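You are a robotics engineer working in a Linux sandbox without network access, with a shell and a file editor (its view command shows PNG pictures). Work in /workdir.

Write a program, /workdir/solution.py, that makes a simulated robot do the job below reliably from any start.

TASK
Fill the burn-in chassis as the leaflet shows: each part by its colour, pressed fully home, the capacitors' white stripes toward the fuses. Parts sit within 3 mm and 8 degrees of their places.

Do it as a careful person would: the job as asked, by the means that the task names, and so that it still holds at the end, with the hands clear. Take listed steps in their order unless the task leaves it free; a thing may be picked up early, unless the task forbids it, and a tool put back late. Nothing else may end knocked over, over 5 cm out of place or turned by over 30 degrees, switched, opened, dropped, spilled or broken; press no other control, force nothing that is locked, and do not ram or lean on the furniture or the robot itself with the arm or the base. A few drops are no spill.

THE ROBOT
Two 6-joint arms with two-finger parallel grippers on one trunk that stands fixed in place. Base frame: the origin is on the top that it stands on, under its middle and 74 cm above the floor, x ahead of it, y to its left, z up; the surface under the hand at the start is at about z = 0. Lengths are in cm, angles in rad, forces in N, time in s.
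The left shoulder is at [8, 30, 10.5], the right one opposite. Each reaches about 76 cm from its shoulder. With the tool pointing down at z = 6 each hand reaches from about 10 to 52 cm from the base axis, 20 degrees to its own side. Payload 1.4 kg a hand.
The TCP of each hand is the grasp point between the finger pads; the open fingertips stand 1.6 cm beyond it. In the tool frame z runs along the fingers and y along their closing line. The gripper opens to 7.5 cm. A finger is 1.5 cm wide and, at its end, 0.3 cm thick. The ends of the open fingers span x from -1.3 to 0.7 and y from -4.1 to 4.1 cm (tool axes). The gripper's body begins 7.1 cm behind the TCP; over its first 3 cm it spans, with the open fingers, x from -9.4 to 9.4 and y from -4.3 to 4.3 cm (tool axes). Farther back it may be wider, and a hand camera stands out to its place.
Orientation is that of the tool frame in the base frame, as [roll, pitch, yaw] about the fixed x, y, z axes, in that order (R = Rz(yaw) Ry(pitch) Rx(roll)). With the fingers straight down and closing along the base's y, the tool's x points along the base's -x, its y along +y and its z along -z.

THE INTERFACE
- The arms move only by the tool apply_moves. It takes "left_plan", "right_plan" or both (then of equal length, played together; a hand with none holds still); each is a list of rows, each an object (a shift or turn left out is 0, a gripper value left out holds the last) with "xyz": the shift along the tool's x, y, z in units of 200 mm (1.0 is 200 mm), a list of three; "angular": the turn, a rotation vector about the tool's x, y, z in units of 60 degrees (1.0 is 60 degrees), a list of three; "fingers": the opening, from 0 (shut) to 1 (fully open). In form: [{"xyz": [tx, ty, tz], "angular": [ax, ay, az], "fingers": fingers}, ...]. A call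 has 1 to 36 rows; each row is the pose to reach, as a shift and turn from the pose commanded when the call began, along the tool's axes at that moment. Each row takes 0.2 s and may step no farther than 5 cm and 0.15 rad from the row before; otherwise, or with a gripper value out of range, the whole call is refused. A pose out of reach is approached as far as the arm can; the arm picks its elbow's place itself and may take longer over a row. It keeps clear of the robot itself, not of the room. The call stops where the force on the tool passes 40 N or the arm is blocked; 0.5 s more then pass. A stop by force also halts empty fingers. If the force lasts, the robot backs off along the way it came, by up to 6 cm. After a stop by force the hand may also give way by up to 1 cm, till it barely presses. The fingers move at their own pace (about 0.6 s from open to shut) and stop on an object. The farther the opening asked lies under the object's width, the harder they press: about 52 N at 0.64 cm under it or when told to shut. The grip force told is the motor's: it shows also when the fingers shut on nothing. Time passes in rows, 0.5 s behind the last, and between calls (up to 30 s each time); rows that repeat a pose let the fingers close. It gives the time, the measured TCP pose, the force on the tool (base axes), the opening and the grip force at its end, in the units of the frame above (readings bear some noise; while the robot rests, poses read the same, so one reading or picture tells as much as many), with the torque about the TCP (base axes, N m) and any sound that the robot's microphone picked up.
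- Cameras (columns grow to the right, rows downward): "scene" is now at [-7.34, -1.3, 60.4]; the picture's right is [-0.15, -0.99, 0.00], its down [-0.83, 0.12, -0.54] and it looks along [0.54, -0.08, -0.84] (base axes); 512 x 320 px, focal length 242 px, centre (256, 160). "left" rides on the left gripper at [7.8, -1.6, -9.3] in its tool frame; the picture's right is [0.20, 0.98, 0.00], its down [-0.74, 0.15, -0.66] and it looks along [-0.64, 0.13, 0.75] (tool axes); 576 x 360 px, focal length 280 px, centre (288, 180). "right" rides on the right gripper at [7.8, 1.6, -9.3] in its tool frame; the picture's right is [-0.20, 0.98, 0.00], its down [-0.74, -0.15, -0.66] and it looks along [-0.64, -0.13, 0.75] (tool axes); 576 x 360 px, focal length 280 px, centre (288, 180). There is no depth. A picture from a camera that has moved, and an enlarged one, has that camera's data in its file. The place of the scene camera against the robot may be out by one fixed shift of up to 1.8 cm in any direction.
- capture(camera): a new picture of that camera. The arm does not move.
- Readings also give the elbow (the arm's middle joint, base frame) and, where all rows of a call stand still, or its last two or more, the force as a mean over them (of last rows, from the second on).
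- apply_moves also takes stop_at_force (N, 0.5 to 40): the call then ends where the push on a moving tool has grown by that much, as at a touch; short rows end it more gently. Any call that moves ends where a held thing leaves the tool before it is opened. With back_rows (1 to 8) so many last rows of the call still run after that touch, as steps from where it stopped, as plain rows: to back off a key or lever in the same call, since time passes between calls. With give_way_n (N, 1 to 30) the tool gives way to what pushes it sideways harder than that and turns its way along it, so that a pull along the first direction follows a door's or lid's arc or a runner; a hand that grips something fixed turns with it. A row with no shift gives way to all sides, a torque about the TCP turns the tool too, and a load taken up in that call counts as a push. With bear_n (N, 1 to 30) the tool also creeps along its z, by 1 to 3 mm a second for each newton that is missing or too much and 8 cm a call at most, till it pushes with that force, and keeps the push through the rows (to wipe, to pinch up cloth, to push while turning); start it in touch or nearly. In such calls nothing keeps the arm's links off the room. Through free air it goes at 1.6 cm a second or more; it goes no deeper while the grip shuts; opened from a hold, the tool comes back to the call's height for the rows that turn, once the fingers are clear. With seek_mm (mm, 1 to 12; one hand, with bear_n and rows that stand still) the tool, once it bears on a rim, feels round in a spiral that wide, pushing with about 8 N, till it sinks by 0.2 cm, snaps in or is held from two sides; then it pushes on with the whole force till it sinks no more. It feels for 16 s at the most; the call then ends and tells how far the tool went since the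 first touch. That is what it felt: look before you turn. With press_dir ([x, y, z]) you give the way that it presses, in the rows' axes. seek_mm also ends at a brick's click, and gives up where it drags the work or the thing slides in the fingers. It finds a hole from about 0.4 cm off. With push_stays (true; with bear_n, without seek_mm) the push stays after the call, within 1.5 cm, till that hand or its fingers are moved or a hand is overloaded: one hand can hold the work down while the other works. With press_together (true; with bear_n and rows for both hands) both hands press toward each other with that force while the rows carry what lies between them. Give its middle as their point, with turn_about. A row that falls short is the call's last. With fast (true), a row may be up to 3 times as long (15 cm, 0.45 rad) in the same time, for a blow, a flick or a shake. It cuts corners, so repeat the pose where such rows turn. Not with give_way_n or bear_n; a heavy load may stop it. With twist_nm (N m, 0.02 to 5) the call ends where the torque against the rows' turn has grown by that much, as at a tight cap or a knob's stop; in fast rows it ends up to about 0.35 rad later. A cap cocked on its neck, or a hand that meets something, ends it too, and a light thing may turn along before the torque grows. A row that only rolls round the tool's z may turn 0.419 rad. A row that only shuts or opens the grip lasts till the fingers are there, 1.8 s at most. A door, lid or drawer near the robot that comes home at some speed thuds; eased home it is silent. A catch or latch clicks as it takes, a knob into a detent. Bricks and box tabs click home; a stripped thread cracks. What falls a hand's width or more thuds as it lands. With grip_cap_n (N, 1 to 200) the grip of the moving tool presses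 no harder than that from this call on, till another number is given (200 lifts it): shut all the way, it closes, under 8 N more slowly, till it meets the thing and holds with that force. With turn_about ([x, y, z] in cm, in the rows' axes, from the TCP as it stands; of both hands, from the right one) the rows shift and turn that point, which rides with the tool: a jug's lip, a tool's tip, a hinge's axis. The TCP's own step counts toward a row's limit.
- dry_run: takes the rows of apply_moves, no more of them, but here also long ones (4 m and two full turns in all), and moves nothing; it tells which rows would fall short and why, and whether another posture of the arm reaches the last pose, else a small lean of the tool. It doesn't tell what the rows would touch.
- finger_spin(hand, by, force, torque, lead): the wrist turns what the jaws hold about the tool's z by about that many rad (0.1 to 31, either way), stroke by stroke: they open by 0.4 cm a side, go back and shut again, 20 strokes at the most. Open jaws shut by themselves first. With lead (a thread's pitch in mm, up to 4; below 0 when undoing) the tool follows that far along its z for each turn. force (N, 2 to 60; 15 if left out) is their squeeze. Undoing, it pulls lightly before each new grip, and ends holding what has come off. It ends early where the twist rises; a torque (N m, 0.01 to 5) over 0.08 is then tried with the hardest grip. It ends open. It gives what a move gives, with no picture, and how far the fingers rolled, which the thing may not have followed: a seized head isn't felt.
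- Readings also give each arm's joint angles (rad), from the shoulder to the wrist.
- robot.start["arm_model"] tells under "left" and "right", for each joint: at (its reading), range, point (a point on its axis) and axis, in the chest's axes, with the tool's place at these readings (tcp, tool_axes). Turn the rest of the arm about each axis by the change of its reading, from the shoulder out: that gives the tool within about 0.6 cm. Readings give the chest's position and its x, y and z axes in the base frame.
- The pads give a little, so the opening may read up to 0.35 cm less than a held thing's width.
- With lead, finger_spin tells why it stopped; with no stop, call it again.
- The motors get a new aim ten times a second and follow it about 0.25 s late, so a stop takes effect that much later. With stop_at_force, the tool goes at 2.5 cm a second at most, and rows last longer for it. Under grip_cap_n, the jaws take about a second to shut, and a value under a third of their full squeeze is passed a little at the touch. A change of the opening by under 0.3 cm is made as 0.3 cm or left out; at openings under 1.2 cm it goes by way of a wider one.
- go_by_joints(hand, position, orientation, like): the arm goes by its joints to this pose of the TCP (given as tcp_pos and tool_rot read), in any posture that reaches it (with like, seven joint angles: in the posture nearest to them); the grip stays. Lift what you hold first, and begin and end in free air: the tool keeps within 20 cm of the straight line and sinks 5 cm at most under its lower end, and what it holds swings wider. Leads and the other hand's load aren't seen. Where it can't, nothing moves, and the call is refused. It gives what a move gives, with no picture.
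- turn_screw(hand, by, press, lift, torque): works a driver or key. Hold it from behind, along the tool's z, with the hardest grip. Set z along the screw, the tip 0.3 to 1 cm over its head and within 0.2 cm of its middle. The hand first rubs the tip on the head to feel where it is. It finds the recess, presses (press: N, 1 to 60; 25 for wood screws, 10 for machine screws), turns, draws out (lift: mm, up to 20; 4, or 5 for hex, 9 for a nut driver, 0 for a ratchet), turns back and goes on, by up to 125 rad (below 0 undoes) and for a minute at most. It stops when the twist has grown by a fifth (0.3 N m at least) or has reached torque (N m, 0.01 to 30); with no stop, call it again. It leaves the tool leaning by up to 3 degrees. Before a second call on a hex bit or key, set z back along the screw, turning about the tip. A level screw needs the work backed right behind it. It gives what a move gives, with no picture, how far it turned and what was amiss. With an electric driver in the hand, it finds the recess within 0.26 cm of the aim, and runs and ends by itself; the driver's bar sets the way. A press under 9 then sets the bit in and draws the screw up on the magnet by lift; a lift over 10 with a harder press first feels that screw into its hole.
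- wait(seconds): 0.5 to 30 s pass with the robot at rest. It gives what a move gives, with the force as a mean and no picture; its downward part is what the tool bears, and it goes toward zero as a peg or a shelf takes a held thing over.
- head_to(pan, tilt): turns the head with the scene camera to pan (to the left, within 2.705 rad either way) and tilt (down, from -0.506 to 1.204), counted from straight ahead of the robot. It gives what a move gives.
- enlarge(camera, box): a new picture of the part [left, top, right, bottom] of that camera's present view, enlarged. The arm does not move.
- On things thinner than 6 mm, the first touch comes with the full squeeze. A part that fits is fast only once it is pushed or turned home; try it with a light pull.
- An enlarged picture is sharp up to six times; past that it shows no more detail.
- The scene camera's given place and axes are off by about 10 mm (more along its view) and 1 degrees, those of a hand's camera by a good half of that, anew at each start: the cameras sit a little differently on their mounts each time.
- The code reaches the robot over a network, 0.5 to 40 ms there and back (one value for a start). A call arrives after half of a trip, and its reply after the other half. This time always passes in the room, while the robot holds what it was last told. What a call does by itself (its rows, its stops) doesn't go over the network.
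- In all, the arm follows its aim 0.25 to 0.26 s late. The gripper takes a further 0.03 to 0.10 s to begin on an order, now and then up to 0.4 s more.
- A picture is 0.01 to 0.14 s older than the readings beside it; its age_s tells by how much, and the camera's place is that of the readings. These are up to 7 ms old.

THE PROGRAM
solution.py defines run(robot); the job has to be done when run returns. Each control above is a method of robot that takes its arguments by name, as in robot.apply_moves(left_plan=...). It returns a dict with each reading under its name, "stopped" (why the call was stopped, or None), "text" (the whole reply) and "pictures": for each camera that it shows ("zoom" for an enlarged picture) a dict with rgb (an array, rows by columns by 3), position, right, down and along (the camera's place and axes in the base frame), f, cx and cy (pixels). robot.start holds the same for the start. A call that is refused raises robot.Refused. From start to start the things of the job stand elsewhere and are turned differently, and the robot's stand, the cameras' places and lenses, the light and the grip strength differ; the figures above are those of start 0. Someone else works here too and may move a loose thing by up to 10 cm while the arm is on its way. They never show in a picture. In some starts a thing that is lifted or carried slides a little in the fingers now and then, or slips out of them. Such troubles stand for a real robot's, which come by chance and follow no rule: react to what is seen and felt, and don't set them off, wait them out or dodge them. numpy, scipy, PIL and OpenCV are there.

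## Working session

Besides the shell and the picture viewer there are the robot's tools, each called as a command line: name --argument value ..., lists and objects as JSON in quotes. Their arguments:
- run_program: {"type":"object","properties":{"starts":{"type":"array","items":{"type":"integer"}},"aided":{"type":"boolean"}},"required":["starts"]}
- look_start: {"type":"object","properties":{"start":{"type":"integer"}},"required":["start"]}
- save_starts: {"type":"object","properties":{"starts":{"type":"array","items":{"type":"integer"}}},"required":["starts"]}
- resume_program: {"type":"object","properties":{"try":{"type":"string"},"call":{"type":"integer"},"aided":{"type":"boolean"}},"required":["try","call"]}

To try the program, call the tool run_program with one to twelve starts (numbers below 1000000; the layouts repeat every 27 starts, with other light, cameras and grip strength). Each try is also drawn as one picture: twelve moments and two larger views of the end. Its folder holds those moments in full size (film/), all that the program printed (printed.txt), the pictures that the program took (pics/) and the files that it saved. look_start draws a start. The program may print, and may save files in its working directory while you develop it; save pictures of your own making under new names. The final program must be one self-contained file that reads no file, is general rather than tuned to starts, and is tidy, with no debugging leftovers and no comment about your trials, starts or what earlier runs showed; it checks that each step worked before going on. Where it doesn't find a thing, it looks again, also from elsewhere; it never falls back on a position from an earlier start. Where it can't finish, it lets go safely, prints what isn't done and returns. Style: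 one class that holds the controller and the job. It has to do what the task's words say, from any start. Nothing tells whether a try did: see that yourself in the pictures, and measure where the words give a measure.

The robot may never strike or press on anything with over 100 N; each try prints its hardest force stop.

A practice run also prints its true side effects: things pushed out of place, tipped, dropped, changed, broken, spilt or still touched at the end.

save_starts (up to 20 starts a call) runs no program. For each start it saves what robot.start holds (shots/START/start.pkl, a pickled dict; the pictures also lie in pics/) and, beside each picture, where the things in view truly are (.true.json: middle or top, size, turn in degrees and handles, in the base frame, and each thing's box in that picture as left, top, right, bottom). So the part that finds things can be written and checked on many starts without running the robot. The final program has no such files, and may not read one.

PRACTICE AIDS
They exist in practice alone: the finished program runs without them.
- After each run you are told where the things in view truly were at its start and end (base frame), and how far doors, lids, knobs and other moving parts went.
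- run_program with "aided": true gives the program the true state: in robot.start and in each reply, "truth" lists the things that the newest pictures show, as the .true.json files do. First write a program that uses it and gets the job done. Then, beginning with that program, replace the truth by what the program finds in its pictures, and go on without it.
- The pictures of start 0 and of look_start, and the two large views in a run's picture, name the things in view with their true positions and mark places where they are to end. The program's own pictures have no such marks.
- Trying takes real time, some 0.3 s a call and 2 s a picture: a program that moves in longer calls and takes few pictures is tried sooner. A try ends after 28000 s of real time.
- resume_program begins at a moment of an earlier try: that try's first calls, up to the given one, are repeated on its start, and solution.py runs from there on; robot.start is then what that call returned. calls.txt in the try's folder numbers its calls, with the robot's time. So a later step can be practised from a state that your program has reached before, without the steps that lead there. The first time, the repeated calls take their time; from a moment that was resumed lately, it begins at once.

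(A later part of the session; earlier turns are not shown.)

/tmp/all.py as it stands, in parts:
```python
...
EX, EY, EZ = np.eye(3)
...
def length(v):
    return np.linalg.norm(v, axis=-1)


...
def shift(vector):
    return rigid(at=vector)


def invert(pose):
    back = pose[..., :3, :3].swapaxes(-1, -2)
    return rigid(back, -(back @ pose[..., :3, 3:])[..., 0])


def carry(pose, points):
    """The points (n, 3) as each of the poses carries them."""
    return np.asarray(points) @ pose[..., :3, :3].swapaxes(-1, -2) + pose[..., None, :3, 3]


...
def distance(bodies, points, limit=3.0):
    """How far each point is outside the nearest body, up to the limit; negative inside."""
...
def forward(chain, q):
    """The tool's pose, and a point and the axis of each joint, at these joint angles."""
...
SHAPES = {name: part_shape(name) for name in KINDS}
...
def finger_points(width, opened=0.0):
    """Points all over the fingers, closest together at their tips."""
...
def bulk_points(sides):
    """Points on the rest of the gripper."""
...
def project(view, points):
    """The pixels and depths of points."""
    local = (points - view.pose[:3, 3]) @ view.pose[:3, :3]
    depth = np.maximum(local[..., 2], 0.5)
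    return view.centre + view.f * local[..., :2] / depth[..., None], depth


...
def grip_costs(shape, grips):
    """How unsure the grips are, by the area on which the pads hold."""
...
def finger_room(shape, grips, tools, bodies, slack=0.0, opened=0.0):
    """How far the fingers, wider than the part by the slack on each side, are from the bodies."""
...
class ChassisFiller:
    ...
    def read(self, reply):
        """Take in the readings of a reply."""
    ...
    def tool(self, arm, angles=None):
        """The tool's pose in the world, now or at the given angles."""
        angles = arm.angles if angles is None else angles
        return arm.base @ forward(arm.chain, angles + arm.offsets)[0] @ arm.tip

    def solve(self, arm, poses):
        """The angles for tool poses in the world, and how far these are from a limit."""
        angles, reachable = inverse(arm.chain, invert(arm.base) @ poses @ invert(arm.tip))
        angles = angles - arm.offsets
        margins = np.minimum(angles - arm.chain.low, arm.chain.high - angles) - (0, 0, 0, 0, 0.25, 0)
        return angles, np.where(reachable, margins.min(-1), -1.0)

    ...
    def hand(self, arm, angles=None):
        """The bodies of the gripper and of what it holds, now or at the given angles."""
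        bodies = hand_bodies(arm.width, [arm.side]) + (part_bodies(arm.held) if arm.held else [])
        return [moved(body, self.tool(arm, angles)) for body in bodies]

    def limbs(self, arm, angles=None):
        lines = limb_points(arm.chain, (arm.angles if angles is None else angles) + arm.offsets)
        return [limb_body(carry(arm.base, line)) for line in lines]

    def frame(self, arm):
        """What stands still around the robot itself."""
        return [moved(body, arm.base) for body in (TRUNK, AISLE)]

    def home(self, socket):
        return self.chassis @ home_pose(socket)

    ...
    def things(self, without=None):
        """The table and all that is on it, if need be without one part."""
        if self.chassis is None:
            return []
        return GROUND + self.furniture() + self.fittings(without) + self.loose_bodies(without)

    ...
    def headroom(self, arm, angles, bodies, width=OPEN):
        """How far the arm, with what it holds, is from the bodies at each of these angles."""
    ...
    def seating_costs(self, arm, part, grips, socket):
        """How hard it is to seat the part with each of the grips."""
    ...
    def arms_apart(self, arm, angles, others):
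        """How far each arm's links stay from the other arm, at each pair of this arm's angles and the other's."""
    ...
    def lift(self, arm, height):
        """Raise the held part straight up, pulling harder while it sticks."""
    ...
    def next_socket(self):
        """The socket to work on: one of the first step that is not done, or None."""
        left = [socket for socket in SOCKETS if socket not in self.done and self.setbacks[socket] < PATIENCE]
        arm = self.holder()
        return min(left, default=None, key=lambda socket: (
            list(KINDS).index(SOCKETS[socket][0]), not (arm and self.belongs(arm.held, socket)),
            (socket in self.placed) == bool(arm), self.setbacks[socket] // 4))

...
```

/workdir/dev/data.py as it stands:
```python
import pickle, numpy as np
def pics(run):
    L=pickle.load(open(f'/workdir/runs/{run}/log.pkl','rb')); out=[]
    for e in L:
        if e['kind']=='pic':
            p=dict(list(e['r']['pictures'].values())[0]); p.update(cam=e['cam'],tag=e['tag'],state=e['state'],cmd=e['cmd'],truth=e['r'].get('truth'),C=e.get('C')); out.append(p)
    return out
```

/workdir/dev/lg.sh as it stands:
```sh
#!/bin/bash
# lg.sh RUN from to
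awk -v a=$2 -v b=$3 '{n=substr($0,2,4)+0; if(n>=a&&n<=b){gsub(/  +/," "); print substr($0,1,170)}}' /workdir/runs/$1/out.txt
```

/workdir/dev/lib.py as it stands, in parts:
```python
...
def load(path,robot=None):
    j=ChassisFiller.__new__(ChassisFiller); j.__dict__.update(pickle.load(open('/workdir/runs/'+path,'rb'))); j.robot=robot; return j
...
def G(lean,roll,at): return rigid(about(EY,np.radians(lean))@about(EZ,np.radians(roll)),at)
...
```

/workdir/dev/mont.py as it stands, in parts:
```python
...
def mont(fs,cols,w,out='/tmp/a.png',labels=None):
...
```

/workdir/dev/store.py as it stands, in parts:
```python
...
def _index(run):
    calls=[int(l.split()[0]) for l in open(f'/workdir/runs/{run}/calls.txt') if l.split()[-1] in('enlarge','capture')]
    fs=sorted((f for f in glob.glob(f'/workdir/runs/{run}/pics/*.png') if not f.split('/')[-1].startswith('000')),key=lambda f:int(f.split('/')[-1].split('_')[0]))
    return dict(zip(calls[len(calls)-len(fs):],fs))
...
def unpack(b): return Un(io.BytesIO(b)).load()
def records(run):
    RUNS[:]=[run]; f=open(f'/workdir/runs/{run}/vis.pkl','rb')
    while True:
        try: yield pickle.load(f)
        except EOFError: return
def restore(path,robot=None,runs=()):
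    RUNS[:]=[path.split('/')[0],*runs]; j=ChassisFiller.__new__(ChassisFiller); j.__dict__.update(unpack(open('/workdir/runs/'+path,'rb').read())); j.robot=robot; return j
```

View /tmp/a.png

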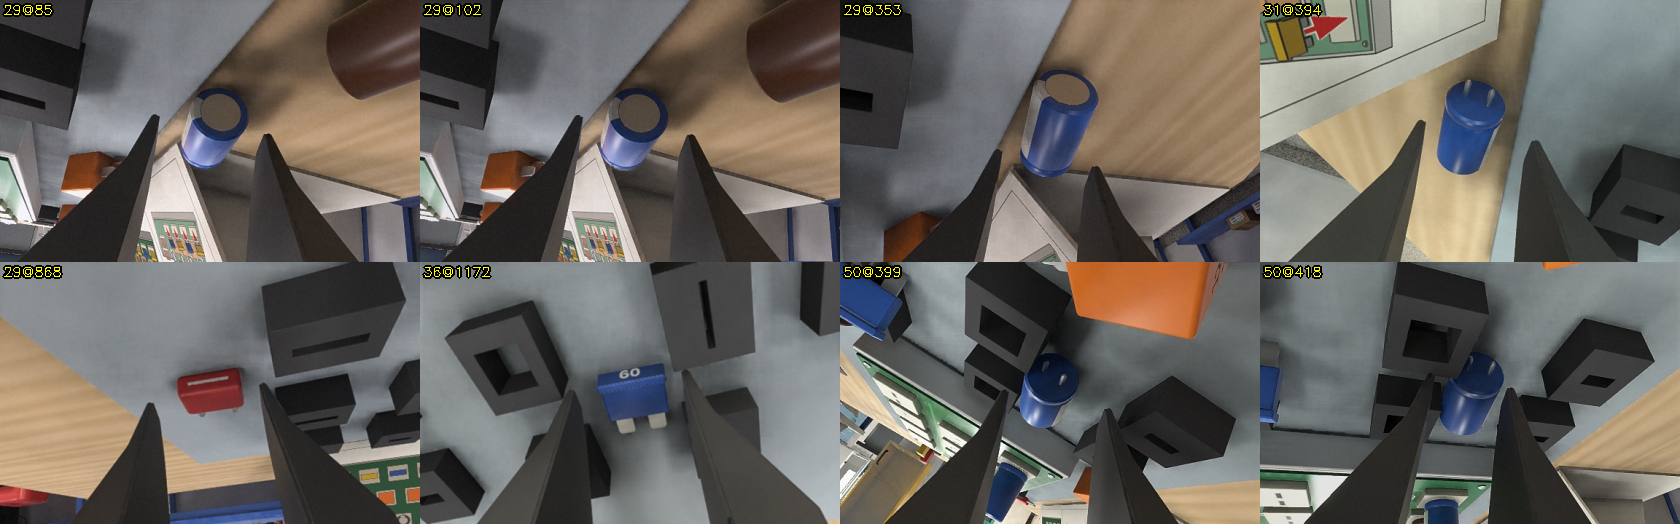

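```bash
cd /workdir && dev/lg.sh 035_start28 225 325 | grep -v "^\[.*\] *err\|offered\|closed\|align" | cut -c1-135 | head -50; echo ...; dev/lg.sh 035_start28 575 606 | cut -c1-200; dev/lg.sh 035_start37 545 560 | cut -c1-200
```

```text
[ 238 332.6] held lean 31 roll -60 at [ 0.91 -0.03 2.11] score 0.56 share 0.90 shown 0.73 moved 0.24
[ 239 337.0] PASS left cost 3.44
[ 239 337.0] meeting [-1.13 -0.63 1.11 -1.48 0.42 1.6 ] lean -90 roll 30 at [0.89 0. 1.1 ] room 1.00
[ 241 341.8] held lean 31 roll -61 at [ 0.94 -0.02 2.08] score 0.51 share 0.88 shown 0.71 moved 0.05
[ 255 358.2] held lean -91 roll 32 at [1.22 0.02 0.78] score 0.73 share 0.97 shown 0.88 moved 0.29
[ 256 364.0] PASS right cost 2.35
[ 256 364.0] meeting [ 0.32 -0.63 1.01 -0.35 -0.67 1.36] lean 36 roll -60 at [1.16 0. 2.04] room 1.00
[ 258 366.4] held lean -91 roll 32 at [1.23 0.02 0.78] score 0.72 share 0.97 shown 0.89 moved 0.01
[ 273 386.0] held lean 32 roll -60 at [ 1.31 -0.01 2.09] score 0.52 share 0.86 shown 0.75 moved 0.23
[ 274 390.0] PASS left cost 3.44
[ 274 390.0] meeting [-0.94 -0.56 1.04 -1.54 0.61 1.63] lean -90 roll 0 at [0.89 0. 1.1 ] room 0.90
[ 276 392.4] held lean 32 roll -60 at [ 1.35 -0.03 2.04] score 0.34 share 0.80 shown 0.57 moved 0.08
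[ 290 408.8] held lean -91 roll 3 at [1.07 0. 1.02] score 0.68 share 0.86 shown 0.85 moved 0.14
[ 291 414.6] PASS right cost 2.35
[ 291 414.6] meeting [ 0.31 -0.74 1.06 -0.74 -0.64 1.48] lean 36 roll -60 at [1.16 0. 2.04] room 0.84
[ 293 416.7] held lean -91 roll 4 at [1.06 0.01 1.02] score 0.72 share 0.93 shown 0.87 moved 0.03
[ 306 434.4] held lean 35 roll -62 at [1.56 0.01 1.75] score 0.47 share 0.84 shown 0.67 moved 0.48
[ 307 438.4] ** Setback: no grip was found that seats the part
[ 309 441.5] held lean 36 roll -61 at [ 1.6 -0. 1.59] score 0.75 share 0.93 shown 0.87 moved 0.20
[ 309 441.5] PASS left cost 3.44
[ 309 441.5] meeting [-1.15 -0.73 1.12 -1.23 0.42 1.7 ] lean -90 roll 30 at [0.89 0. 1.1 ] room 0.71
[ 311 444.8] held lean 34 roll -61 at [ 1.61 -0.01 1.6 ] score 0.57 share 0.91 shown 0.78 moved 0.10
[ 325 461.3] held lean -90 roll 31 at [ 1.31 -0. 0.92] score 0.72 share 0.94 shown 0.89 moved 0.25
...
[ 577 831.5] PRESS C4
[ 579 834.0] proud 0.11 right tilt 1 drift [-0.01 0.02 -0.09] err [ 0. 0. -0.06]
[ 583 838.7] press (22, 36)
[ 585 842.5] F [ 3.4 0.8 32.6]
[ 588 844.8] proud 0.09 right tilt 0 drift [-0.08 -0.01 -0.08] err [ 0.1 0. -0.06]
[ 588 844.8] DONE C4 err [ 0.1 0. -0.06]
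[ 588 844.8] PICK C3 left brown [-25.67 -8.13 1.42] cost 4.08 lean -60 roll 60 at [-0.77 0. 1.54] tilt 34 open 4.1
[ 590 854.1] !! apply_moves None ["left hand out of reach, approached as far as the arm can: row 20 (row 20: the arm would meet the robot's body; short by 0.7 cm and 0.01
[ 592 855.6] ** Setback: the arm fell short
[ 600 861.6] survey 10
[ 600 861.6] PICK C3 left brown [-25.67 -8.13 1.42] cost 4.89 lean -60 roll 60 at [-0.77 0. 1.54] tilt 34 open 4.1
[ 602 868.0] located brown capacitor [-25.75 -8.15 1.36] [ 0.25 -0.97 0.02] m 0.56 err [ 0.06 -0.07 0.07]
[ 604 870.8] !! apply_moves None ["left hand out of reach, approached as far as the arm can: row 1 (row 1: the arm would meet the robot's body; short by 2.1 cm and 0.052 
[ 606 872.2] ** Setback: the arm fell short
[ 546 778.6] offered [-0.01 -0.04 0.08 -0.27 -0.41 -0.66]
[ 552 785.7] closed left w 2.71 lean 36 roll 180 at [0.82 0. 1.53] miss [ 0.01 -0.19 0.15]
[ 556 789.5] held lean 36 roll-180 at [ 0.78 -0.01 1.61] score 0.67 share 0.67 shown 0.86 moved 0.10
[ 556 789.5] err [ 0.16 -0.07 0.01]
[ 557 794.7] SEAT K3 left lean 36 roll-180 at [ 0.78 -0.01 1.61]
[ 558 799.8] !! apply_moves None ["left hand out of reach, approached as far as the arm can: row 21 (row 21: the arm can't take that pose from this posture; short by 3.8 
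[ 560 801.2] ** Setback: the arm fell short
```

```bash
cd /workdir && cat > /tmp/t.py <<'EOF'
exec(open('/workdir/dev/lib.py').read())
for n in (592,606,619,634):
    j=restore(f'035_start28/s{n}.pkl'); a,o=j.arms; B=invert(a.base)
    print(n,'tool',(B@j.tool(a))[:3,3],(B@j.tool(a))[:3,2],'q',a.q,'room',j.headroom(a,a.angles[None],j.hand(o)+j.limbs(o),a.width),j.headroom(a,a.angles[None],j.frame(a),a.width),j.arms_apart(a,a.angles[None],o.angles[None]))
    P=carry(B@j.tool(a),np.r_[finger_points(a.width),bulk_points([a.side])]); foot=o.chain.points[0]; d=length(P[:,:2]-foot[:2]); i=d.argmin(); print('   nearest to foot',P[i],d[i])
print(o.chain.points,forward(o.chain,o.q)[1])
j=restore('035_start37/s560.pkl'); a=j.arms[0]; print(a.q,a.chain.low,a.chain.high); j=restore('035_start37/s557.pkl'); print(j.arms[0].q)
j=restore('035_start28/s274.pkl'); a=j.arms[0]; p=a.held; s=j.next_socket(); print(s)
for g in (p.pose,G(36,-60,(1.16,0,2.04))):
    T=j.home(s)@invert(g); lift=shift(1.8*EZ); b=j.things(p)
    print(j.seating_costs(a,p,g[None],s),'margin',j.solve(a,np.array([T,lift@T]))[1],j.solve(a,T)[0],'room',finger_room(p.shape,g[None],T[None],b,opened=.35),'bulk',distance(b,carry(T,bulk_points([a.side]))).min(),'area',grip_costs(p.shape,g[None]))
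EOF
python3 /tmp/t.py; dev/lg.sh 035_start28 478 500 | cut -c1-150; grep -h "557\|^558" runs/035_start37/calls.txt; grep "558" runs/035_start37/out.txt | tail -1 | cut -c1-400
```

```text
592 tool [ 12.93 -19.31   6.33] [-0.08 -0.53 -0.84] q [-1.35  0.13  0.05 -0.74  0.21 -0.14] room [4.37] [2.39] [3.91]
   nearest to foot [ 11.25 -23.79  15.15] 8.1441458623261
606 tool [ 12.18 -20.02   6.77] [-0.08 -0.56 -0.83] q [-1.36  0.12  0.05 -0.77  0.21 -0.15] room [3.57] [1.96] [3.1]
   nearest to foot [ 11.68 -25.38  17.61] 7.329831258496729
619 tool [ 13.37 -20.07   3.53] [-0.3  -0.38 -0.87] q [-1.36  0.31 -0.19 -0.49  0.39  0.8 ] room [3.57] [1.68] [4.06]
   nearest to foot [  8.95 -23.66  13.37] 7.0051787861312125
634 tool [ 12.9  -19.56   5.91] [-0.19 -0.58 -0.79] q [-1.3   0.13  0.1  -0.82  0.36 -0.19] room [5.83] [3.34] [5.25]
   nearest to foot [ 13.02 -23.46  14.9 ] 9.600242600301327
[[  6.   -30.01   6.4 ]
 [  8.   -29.99  10.49]
 [ 19.56 -29.89  34.23]
 [ 44.71 -29.69  36.11]
 [ 48.5  -29.66  28.63]
 [ 44.48 -29.69  25.19]] [[  6.   -30.01   6.4 ]
 [  6.56 -31.93  10.49]
 [  5.95 -29.81  36.8 ]
 [ 12.77 -53.5   42.17]
 [ 14.25 -58.63  35.71]
 [ 13.37 -55.6   31.46]]
[-1.04  0.54 -0.99  0.07 -0.53 -0.94] [-3.01 -1.98 -1.29 -2.92 -1.54 -2.05] [2.59 1.62 1.72 0.15 1.54 2.07]
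[-0.54 -0.46  1.13 -1.72  0.86 -1.65]
C3
[99.] margin [-1. -1.] [-0.87  0.71 -1.09 -0.2   0.12  0.17] room [1.5] bulk 3.0 area [99.]
[1.03] margin [0.61 0.42] [-0.86  0.52 -0.69 -0.47  0.12  0.16] room [1.5] bulk 3.0 area [0.58]
[ 478 690.2] ** Setback: no grip was found that seats the part
[ 480 693.6] held lean 35 roll -60 at [ 1.04 -0.02 2.13] score 0.67 share 0.95 shown 0.85 moved 0.17
[ 480 693.6] err [ 0.24 -0. 0.28]
[ 480 693.6] SEAT C3 left lean 35 roll -60 at [ 1.04 -0.02 2.13]
[ 482 698.6] align left [(0.3, 101, 0.61), (0.8, 104, 0.62), (2.0, 102, 0.61)] [0. 0. 0.] [([37.5, -16.0, 2.5], -90.0)]
[ 483 698.6] held lean 32 roll -60 at [ 1.06 -0.02 2.12] score 0.33 share 0.86 shown 0.55 moved 0.18
[ 483 698.6] err [-0.01 0.12 -0.02]
[ 483 698.6] ** Setback: the part cannot be seated with this grip
[ 484 703.6] PUT left
[ 497 718.4] survey 11
[ 497 718.4] PUSH right blue [ 4.51 19.45 2.27] [0.8 4.02 0. ] cost 1.54
[ 499 727.1] located blue capacitor [ 4.76 19.11 2.29] [ 0.09 -1. 0.04] m 0.89 err [ 0.2 -0.41 0.21]
378 557.6 s apply_moves
379 557.7 s enlarge
557 794.7 s apply_moves
558 799.8 s apply_moves
[ 558  799.8]   !! apply_moves None ["left hand out of reach, approached as far as the arm can: row 21 (row 21: the arm can't take that pose from this posture; short by 3.8 cm and 0.087 ra"]
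```

```bash
cd /workdir && dev/lg.sh 035_start36 845 935 | grep -v "F \[\|align" | cut -c1-130 | head -42; cat > /tmp/t.py <<'EOF'
exec(open('/workdir/dev/lib.py').read())
ims=[];lab=[]
for run,n0 in (('035_start36',859),('035_start34',855)):
    R=[(n,b) for kind,n,b in records(run) if kind=='recognise' and n0-25<n<n0]; n,b=R[-1]; r=unpack(b); a=unpack(r['args']); print(n,r['out'])
    sh=SHAPES['fuse']
    for v in a[0]:
        im=cv2.resize((v.rgb[...,::-1]*255).clip(0,255).astype(np.uint8),None,fx=2,fy=2,interpolation=cv2.INTER_CUBIC); c=(project(v,r['out'][:3,3])[0]*2).astype(int); x0=np.clip(c[0]-200,0,im.shape[1]-400); y0=np.clip(c[1]-150,0,im.shape[0]-300); ims.append(im[y0:y0+300,x0:x0+400]); lab.append(f'{run[9:]}@{v.n}')
    ix=_index(run); m=max(k for k in ix if k<=n0); ims.append(cv2.resize(cv2.imread(ix[m]),(400,300))); lab.append(str(m))
mont(ims,3,400,labels=lab)
EOF
python3 /tmp/t.py
```

```text
[ 850 1184.5] closed right w 0.99 lean 15 roll 90 at [-0.05 0. 1.08] miss [ 0.04 -0. 0.22]
[ 851 1186.4] press (-8,)
[ 853 1189.0] press (-16,)
[ 855 1191.9] press (-24,)
[ 857 1194.7] press (-32,)
[ 859 1197.9] ** Setback: the part is stuck
[ 860 1199.8] press (-8,)
[ 862 1202.5] press (-16,)
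[ 864 1205.3] press (-24,)
[ 866 1208.2] press (-32,)
[ 868 1211.2] ** Setback: the part is stuck
[ 869 1211.2] held lean 16 roll 90 at [ 0.01 -0.01 1.53] score 0.53 share 0.94 shown 0.88 moved 0.50
[ 869 1211.2] err [-0.04 0.08 0.18]
[ 869 1211.2] SEAT F2 right lean 16 roll 90 at [ 0.01 -0.01 1.53]
[ 870 1213.1] !! apply_moves stopped in row 6 (right hand): the held thing left the tool; the commanded pose is now the measured o
[ 872 1214.6] ** Setback: stopped in row 6 (right hand): the held thing left the tool; the commanded pose is now the measured one
[ 883 1221.1] survey 3
[ 883 1221.1] PICK F2 right blue [-9.7 19.86 4.06] cost 0.72 lean 0 roll -90 at [0. 0. 1.3] tilt 6 open 2.6
[ 885 1229.4] located blue fuse [-9.64 19.71 4.18] [ 0.09 0.02 -1. ] m 0.88 err [ 0.22 -0.18 0.2 ]
[ 893 1238.2] closed right w 0.99 lean -0 roll -90 at [-0.07 0. 0.93] miss [0.03 0.17 0.34]
[ 894 1240.2] press (-8,)
[ 896 1242.8] press (-16,)
[ 898 1245.5] press (-24,)
[ 900 1248.3] press (-32,)
[ 902 1251.4] ** Setback: the part is stuck
[ 903 1253.3] press (-8,)
[ 905 1256.0] press (-16,)
[ 907 1258.6] press (-24,)
[ 909 1261.5] press (-32,)
[ 911 1264.5] ** Setback: the part is stuck
[ 912 1264.5] held lean 1 roll -91 at [ 0.1 -0.06 1.02] score 0.67 share 0.97 shown 0.89 moved 0.23
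[ 912 1264.5] err [ 0.03 0.1 -0.01]
[ 912 1264.5] SEAT F2 right lean 1 roll -91 at [ 0.1 -0.06 1.02]
[ 913 1268.4] !! apply_moves stopped in row 16 (right hand): the held thing left the tool; the commanded pose is now the measured 
[ 915 1269.9] ** Setback: stopped in row 16 (right hand): the held thing left the tool; the commanded pose is now the measured one
[ 926 1276.4] survey 3
[ 926 1276.4] PICK F3 left yellow [-13.28 26.08 1.32] cost 1.88 lean -90 roll 180 at [0.5 0. 1.3] tilt 3 open 4.6
[ 928 1283.0] located yellow fuse [-13.52 26.08 1.57] [-0.28 -0.94 -0.19] m 1.51 err [-0.08 0.13 0.16]
842 [[-0.01  0.99  0.11 -9.07]
 [ 1.    0.01  0.03 20.31]
 [ 0.03  0.11 -0.99  4.27]
 [ 0.    0.    0.    1.  ]]
838 [[ 0.01  1.    0.04 -8.46]
 [ 1.   -0.01 -0.02 26.9 ]
 [-0.02  0.04 -1.    3.77]
 [ 0.    0.    0.    1.  ]]
```

View /tmp/a.png

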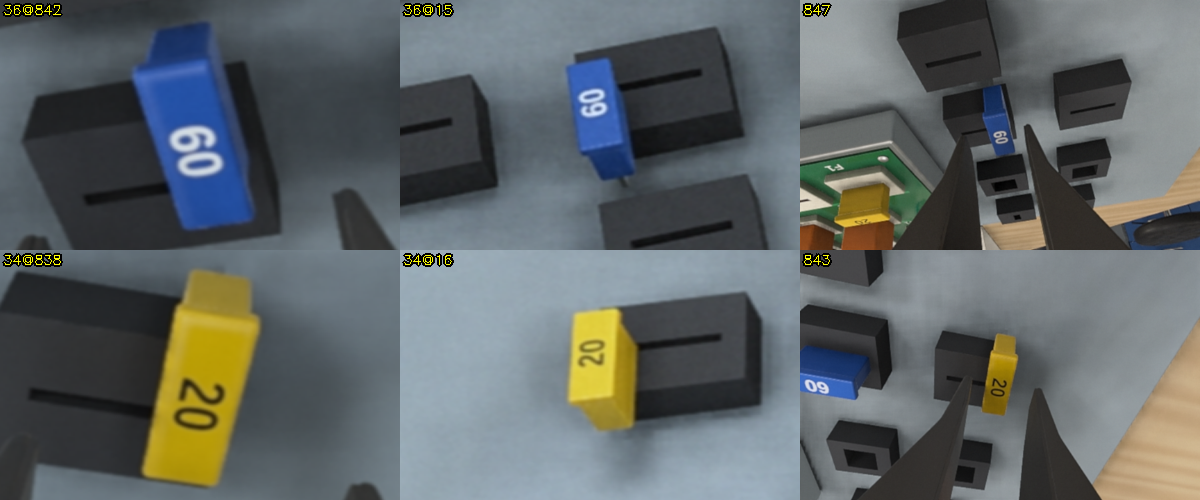

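```bash
cd /workdir; cat > /tmp/t.py <<'EOF'
import json,glob,numpy as np
cen={}
for s in (0,2,4,13,20): cen[s]=(37.5,-6)
for s in (3,7,10,18,21,26): cen[s]=(37.5,-11)
for s in (16,23): cen[s]=(32.5,-21)
cen[25]=(32.5,-11)
H=np.array([(9.1, 19), (9.1, 25), (9.1, -19), (9.1, -25), (1.1, 19), (1.1, 25.5), (1.1, -19), (1.1, -25.5),(-6.9, 19), (-6.9, 25.5), (-6.9, -19), (-6.9, -25.5), (-12.4, 19)])
for s in range(27):
    T={}
    for f in glob.glob(f'/workdir/shots/{s}/pics/*.true.json'):
        d=json.load(open(f)); d=d if isinstance(d,list) else next(v for v in d.values() if isinstance(v,list))
        for t in d: T[(t['name'],tuple(t['centre']))]=t
    out=[]
    for (n,c),t in T.items():
        if 'burn' in n: continue
        r=np.array(c)-(*cen.get(s,(37.5,-16)),0); h=r[:2]-H[np.linalg.norm(H-r[:2],axis=1).argmin()]
        lying={'capacitor':2.35,'relay':2.35,'link':1.6,'fuse':1.5}[n.split()[-1]]
        if r[2]>lying and np.linalg.norm(h)>.3: out.append('%s(%.1f,%.1f,z%.1f,%d)'%(n.split()[-1][:3],*h,r[2],t['yaw']))
    print(s,len(T),' '.join(out))
EOF
python3 /tmp/t.py; ls runs/035_start36/s8*.pkl runs/035_start34/s8*.pkl
```

```text
0 16 fus(1.4,-3.2,z2.0,-179)
1 16 
2 16 
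3 16 
4 16 
5 16 
6 16 
7 16 fus(-1.6,1.3,z3.2,0)
8 16 rel(-1.0,3.1,z3.3,12)
9 16 fus(-1.9,1.3,z3.2,0)
10 16 cap(1.2,0.2,z4.3,65) fus(1.8,2.8,z2.2,-13)
11 15 
12 16 
13 16 
14 16 cap(3.8,-0.6,z2.7,-31)
15 16 rel(2.8,2.8,z2.6,162)
16 13 rel(-3.2,2.2,z2.6,-78) fus(0.1,-3.3,z3.1,98)
17 16 cap(-1.0,3.0,z3.1,-125)
18 16 lin(-1.1,-1.9,z3.1,-18)
19 16 cap(-0.1,-0.3,z4.2,34) cap(3.6,1.0,z2.4,0)
20 16 cap(-2.9,-2.7,z2.4,-154)
21 16 fus(1.1,2.0,z3.1,-11)
22 16 
23 14 fus(0.9,2.4,z2.4,0)
24 13 fus(-0.2,-3.2,z2.0,-1)
25 16 cap(-1.4,2.8,z3.8,8) rel(-3.3,-2.1,z2.5,-40)
26 16 
runs/035_start34/s824.pkl
runs/035_start34/s835.pkl
runs/035_start34/s84.pkl
runs/035_start34/s855.pkl
runs/035_start34/s866.pkl
runs/035_start34/s869.pkl
runs/035_start34/s881.pkl
runs/035_start34/s899.pkl
runs/035_start36/s805.pkl
runs/035_start36/s831.pkl
runs/035_start36/s840.pkl
runs/035_start36/s859.pkl
runs/035_start36/s869.pkl
runs/035_start36/s87.pkl
runs/035_start36/s872.pkl
runs/035_start36/s883.pkl
```

```bash
cd /workdir && cat > /tmp/t.py <<'EOF'
exec(open('/workdir/dev/lib.py').read())
import store
store_view=_view
def _view(*a): return None
for d in sorted(glob.glob('/workdir/runs/03[15]_*')):
    run=d.split('/')[-1]; last=None; out=[]
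    for kind,n,b in records(run):
        r=unpack(b); T={t['name']:t for t in r['truth'] or []}
        c,bd=T.get('burn-in chassis'),T.get('burn-in kit board')
        if c and bd:
            v=np.r_[c['centre'][:2],c['yaw'],bd['centre'][:2],bd['yaw']]
            if last is None or abs(v-last).max()>1.1 or abs(v-last)[[0,1,3,4]].max()>.35: out.append(f'{n}:{v.round(1).tolist()}'); last=v
    if len(out)>1: print(run,' '.join(out[:5]))
EOF
python3 /tmp/t.py 2>&1 | tail -12
```

```text
Traceback (most recent call last):
  File "/tmp/t.py", line 2, in <module>
    import store
  File "/workdir/dev/store.py", line 17, in <module>
    _make_view=make_view; _mkwitness=witness
               ^^^^^^^^^
NameError: name 'make_view' is not defined
```

```bash
cd /workdir && dev/lg.sh 035_start52 905 968 | cut -c1-125 | grep -v "F \[" | head -40; dev/lg.sh 035_start36 236 258 | cut -c1-125; dev/lg.sh 035_start37 222 245 | cut -c1-125
```

```text
[ 909 1253.7] proud 0.07 left tilt 1 drift [ 0.13 0.04 -0.09] err [-0.13 0.08 0.04]
[ 909 1253.7] DONE F1 err [-0.13 0.08 0.04]
[ 909 1253.7] PICK F2 right blue [-6.92 19.01 3.9 ] cost 0.09 lean 15 roll -90 at [0.13 0. 1.29] tilt 14 open 2.6
[ 912 1264.2] located blue fuse [-6.81 19.12 3.85] [-0.02 0.03 -1. ] m 1.01 err [0.18 0.13 0.17]
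[ 920 1273.3] closed right w 1.01 lean 15 roll 90 at [-0.03 0. 1.06] miss [0.17 0.02 0.21]
[ 922 1275.2] held lean 15 roll 90 at [-0.31 -0.01 1.24] score 0.57 share 0.91 shown 0.92 moved 0.35
[ 922 1275.2] err [0.07 0.45 0.05]
[ 922 1275.2] SEAT F2 right lean 15 roll 90 at [-0.31 -0.01 1.24]
[ 924 1278.1] align right [(0.3, 132, 0.98)] [0.35 0.74 1.4 ] [([32.9, -10.6, 2.5], -88.0)]
[ 925 1278.1] held lean 14 roll 90 at [-0.37 -0.02 1.33] score 0.61 share 0.97 shown 0.89 moved 0.15
[ 925 1278.1] err [ 0.15 0.52 -0.13]
[ 928 1280.8] pins [-1.14 -1.86 7.8 -0.42 -0.04 -0.42] grip [-0.37 -0.01 1.32] err [ 0.11 0.53 -0.12]
[ 931 1282.9] pins [ 0.75 1.14 5.87 -0.06 -0.21 -1.23] grip [-0.37 -0.01 1.32] err [ 0.19 0.62 -0.11]
[ 932 1285.2] press (16,)
[ 935 1287.9] pins [-0.06 0.29 -0.37 -0.72 0.6 -1.25] grip [-0.37 -0.01 1.31] err [ 0.13 0.56 -0.04]
[ 938 1290.0] pins [ 0.54 0.76 4.28 -0.29 0.04 -1.27] grip [-0.38 -0.01 1.33] err [ 0.18 0.59 -0.07]
[ 939 1292.4] press (16,)
[ 942 1295.0] pins [-0.07 0.03 -0.06 -0.97 0.79 -1.24] grip [-0.37 -0.01 1.32] err [ 0.14 0.54 -0.01]
[ 945 1297.1] pins [ 0.52 0.74 4.21 -0.4 0.27 -1.25] grip [-0.38 -0.01 1.33] err [ 0.18 0.59 -0.08]
[ 946 1299.5] press (16,)
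[ 949 1302.2] pins [-0.09 -0.13 0.07 -1.22 0.89 -1.27] grip [-0.37 -0.01 1.31] err [0.14 0.53 0.01]
[ 952 1304.3] pins [ 0.55 0.63 4.41 -0.71 0.33 -1.26] grip [-0.37 -0.01 1.32] err [ 0.19 0.59 -0.06]
[ 953 1306.7] press (16,)
[ 956 1309.3] pins [-0.07 -0.18 0.06 -1.45 0.98 -1.28] grip [-0.37 -0.01 1.3 ] err [0.15 0.53 0.01]
[ 959 1311.4] pins [ 0.64 0.77 5.42 -0.46 0.3 -1.29] grip [-0.36 -0.01 1.29] err [ 0.1 0.5 -0.06]
[ 960 1313.8] press (16,)
[ 963 1316.5] pins [-0.06 -0.05 0.06 -1.48 1.16 -1.29] grip [-0.37 -0.01 1.29] err [0.15 0.54 0. ]
[ 965 1318.6] ** Setback: the pins do not find their holes
[ 236 337.6] offered [-0.06 -0.43 0.31 1.04 -0.6 -0.66]
[ 242 344.9] closed right w 2.42 lean 149 roll -0 at [-1. 0. 2.02] miss [-0.03 0.08 0.12]
[ 246 348.6] held lean 149 roll 3 at [-1.05 0. 1.98] score 0.16 share 0.96 shown 0.54 moved 0.16
[ 246 348.6] err [0.11 0.04 0.24]
[ 247 353.2] PASS right cost 2.35
[ 247 353.2] meeting [ 0.66 -0.43 0.9 -1.41 -0.94 0.3 ] lean 36 roll -60 at [1.16 0. 2.04] room 1.00
[ 249 358.6] held lean 148 roll -1 at [-1.14 0.02 2.1 ] score -0.39 share 0.96 shown 0.16 moved 0.20
[ 249 358.6] ** Setback: the part is not seen in the fingers
[ 251 363.9] held lean 149 roll 2 at [-1.09 0.01 2.03] score 0.51 share 0.98 shown 0.83 moved 0.08
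[ 251 363.9] err [-0.09 0.01 0.19]
[ 251 363.9] PASS right cost 2.35
[ 251 363.9] meeting [ 0.69 -0.69 1.05 -1.41 -0.64 0.14] lean 36 roll -60 at [1.16 0. 2.04] room 1.00
[ 253 368.9] held lean 149 roll 2 at [-1.04 0. 1.99] score -0.40 share 0.88 shown 0.18 moved 0.09
[ 253 368.9] ** Setback: the part is not seen in the fingers
[ 255 373.6] held lean 149 roll 2 at [-1.08 0.01 2.02] score 0.36 share 0.96 shown 0.68 moved 0.02
[ 255 373.6] err [-0.12 0.03 0.19]
[ 255 373.6] PASS right cost 2.35
[ 255 373.6] meeting [ 0.66 -0.62 1.04 -1.43 -0.75 0.28] lean 36 roll -60 at [1.16 0. 2.04] room 1.00
[ 257 378.5] held lean 148 roll -2 at [-1.07 -0.01 1.98] score -0.38 share 0.92 shown 0.17 moved 0.15
[ 257 378.5] ** Setback: the part is not seen in the fingers
[ 223 324.0] offered [-0.01 0.11 0.15 1.67 0.8 -1.34]
[ 229 331.3] closed right w 2.41 lean 150 roll -29 at [-1. 0. 1.61] miss [-0.05 0.13 0.14]
[ 233 335.3] held lean 151 roll -32 at [-0.97 0.02 1.62] score 0.09 share 1.00 shown 0.37 moved 0.13
[ 233 335.3] err [ 0.21 -0.03 0.29]
[ 234 338.9] PASS right cost 2.35
[ 234 338.9] meeting [ 0.83 -0.62 0.98 -1.37 -0.56 -0.04] lean 36 roll -60 at [1.16 0. 2.04] room 0.86
[ 236 343.1] held lean 150 roll -32 at [-0.98 0.01 1.63] score -0.24 share 0.95 shown 0.19 moved 0.02
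[ 236 343.1] ** Setback: the part is not seen in the fingers
[ 238 347.8] held lean 150 roll -30 at [-0.96 0.01 1.61] score 0.17 share 1.00 shown 0.53 moved 0.07
[ 238 347.8] err [ 0.12 -0.05 0.2 ]
[ 238 347.8] PASS right cost 2.35
[ 238 347.8] meeting [ 0.82 -0.6 0.99 -1.35 -0.69 0.18] lean 36 roll -60 at [1.16 0. 2.04] room 0.89
[ 240 353.1] held lean 150 roll -32 at [-0.94 0.02 1.58] score -0.27 share 0.93 shown 0.19 moved 0.08
[ 240 353.1] ** Setback: the part is not seen in the fingers
[ 242 357.5] held lean 150 roll -29 at [-0.97 0.01 1.62] score 0.44 share 1.00 shown 0.68 moved 0.02
[ 242 357.5] err [0.17 0.08 0.16]
[ 242 357.5] PASS right cost 2.35
[ 242 357.5] meeting [ 1.02 -0.79 1.14 -1.44 -0.26 0.28] lean 36 roll -60 at [1.16 0. 2.04] room 0.91
[ 244 362.3] held lean 150 roll -31 at [-0.98 0.01 1.64] score -0.26 share 0.93 shown 0.19 moved 0.05
[ 244 362.3] ** Setback: the part is not seen in the fingers
```

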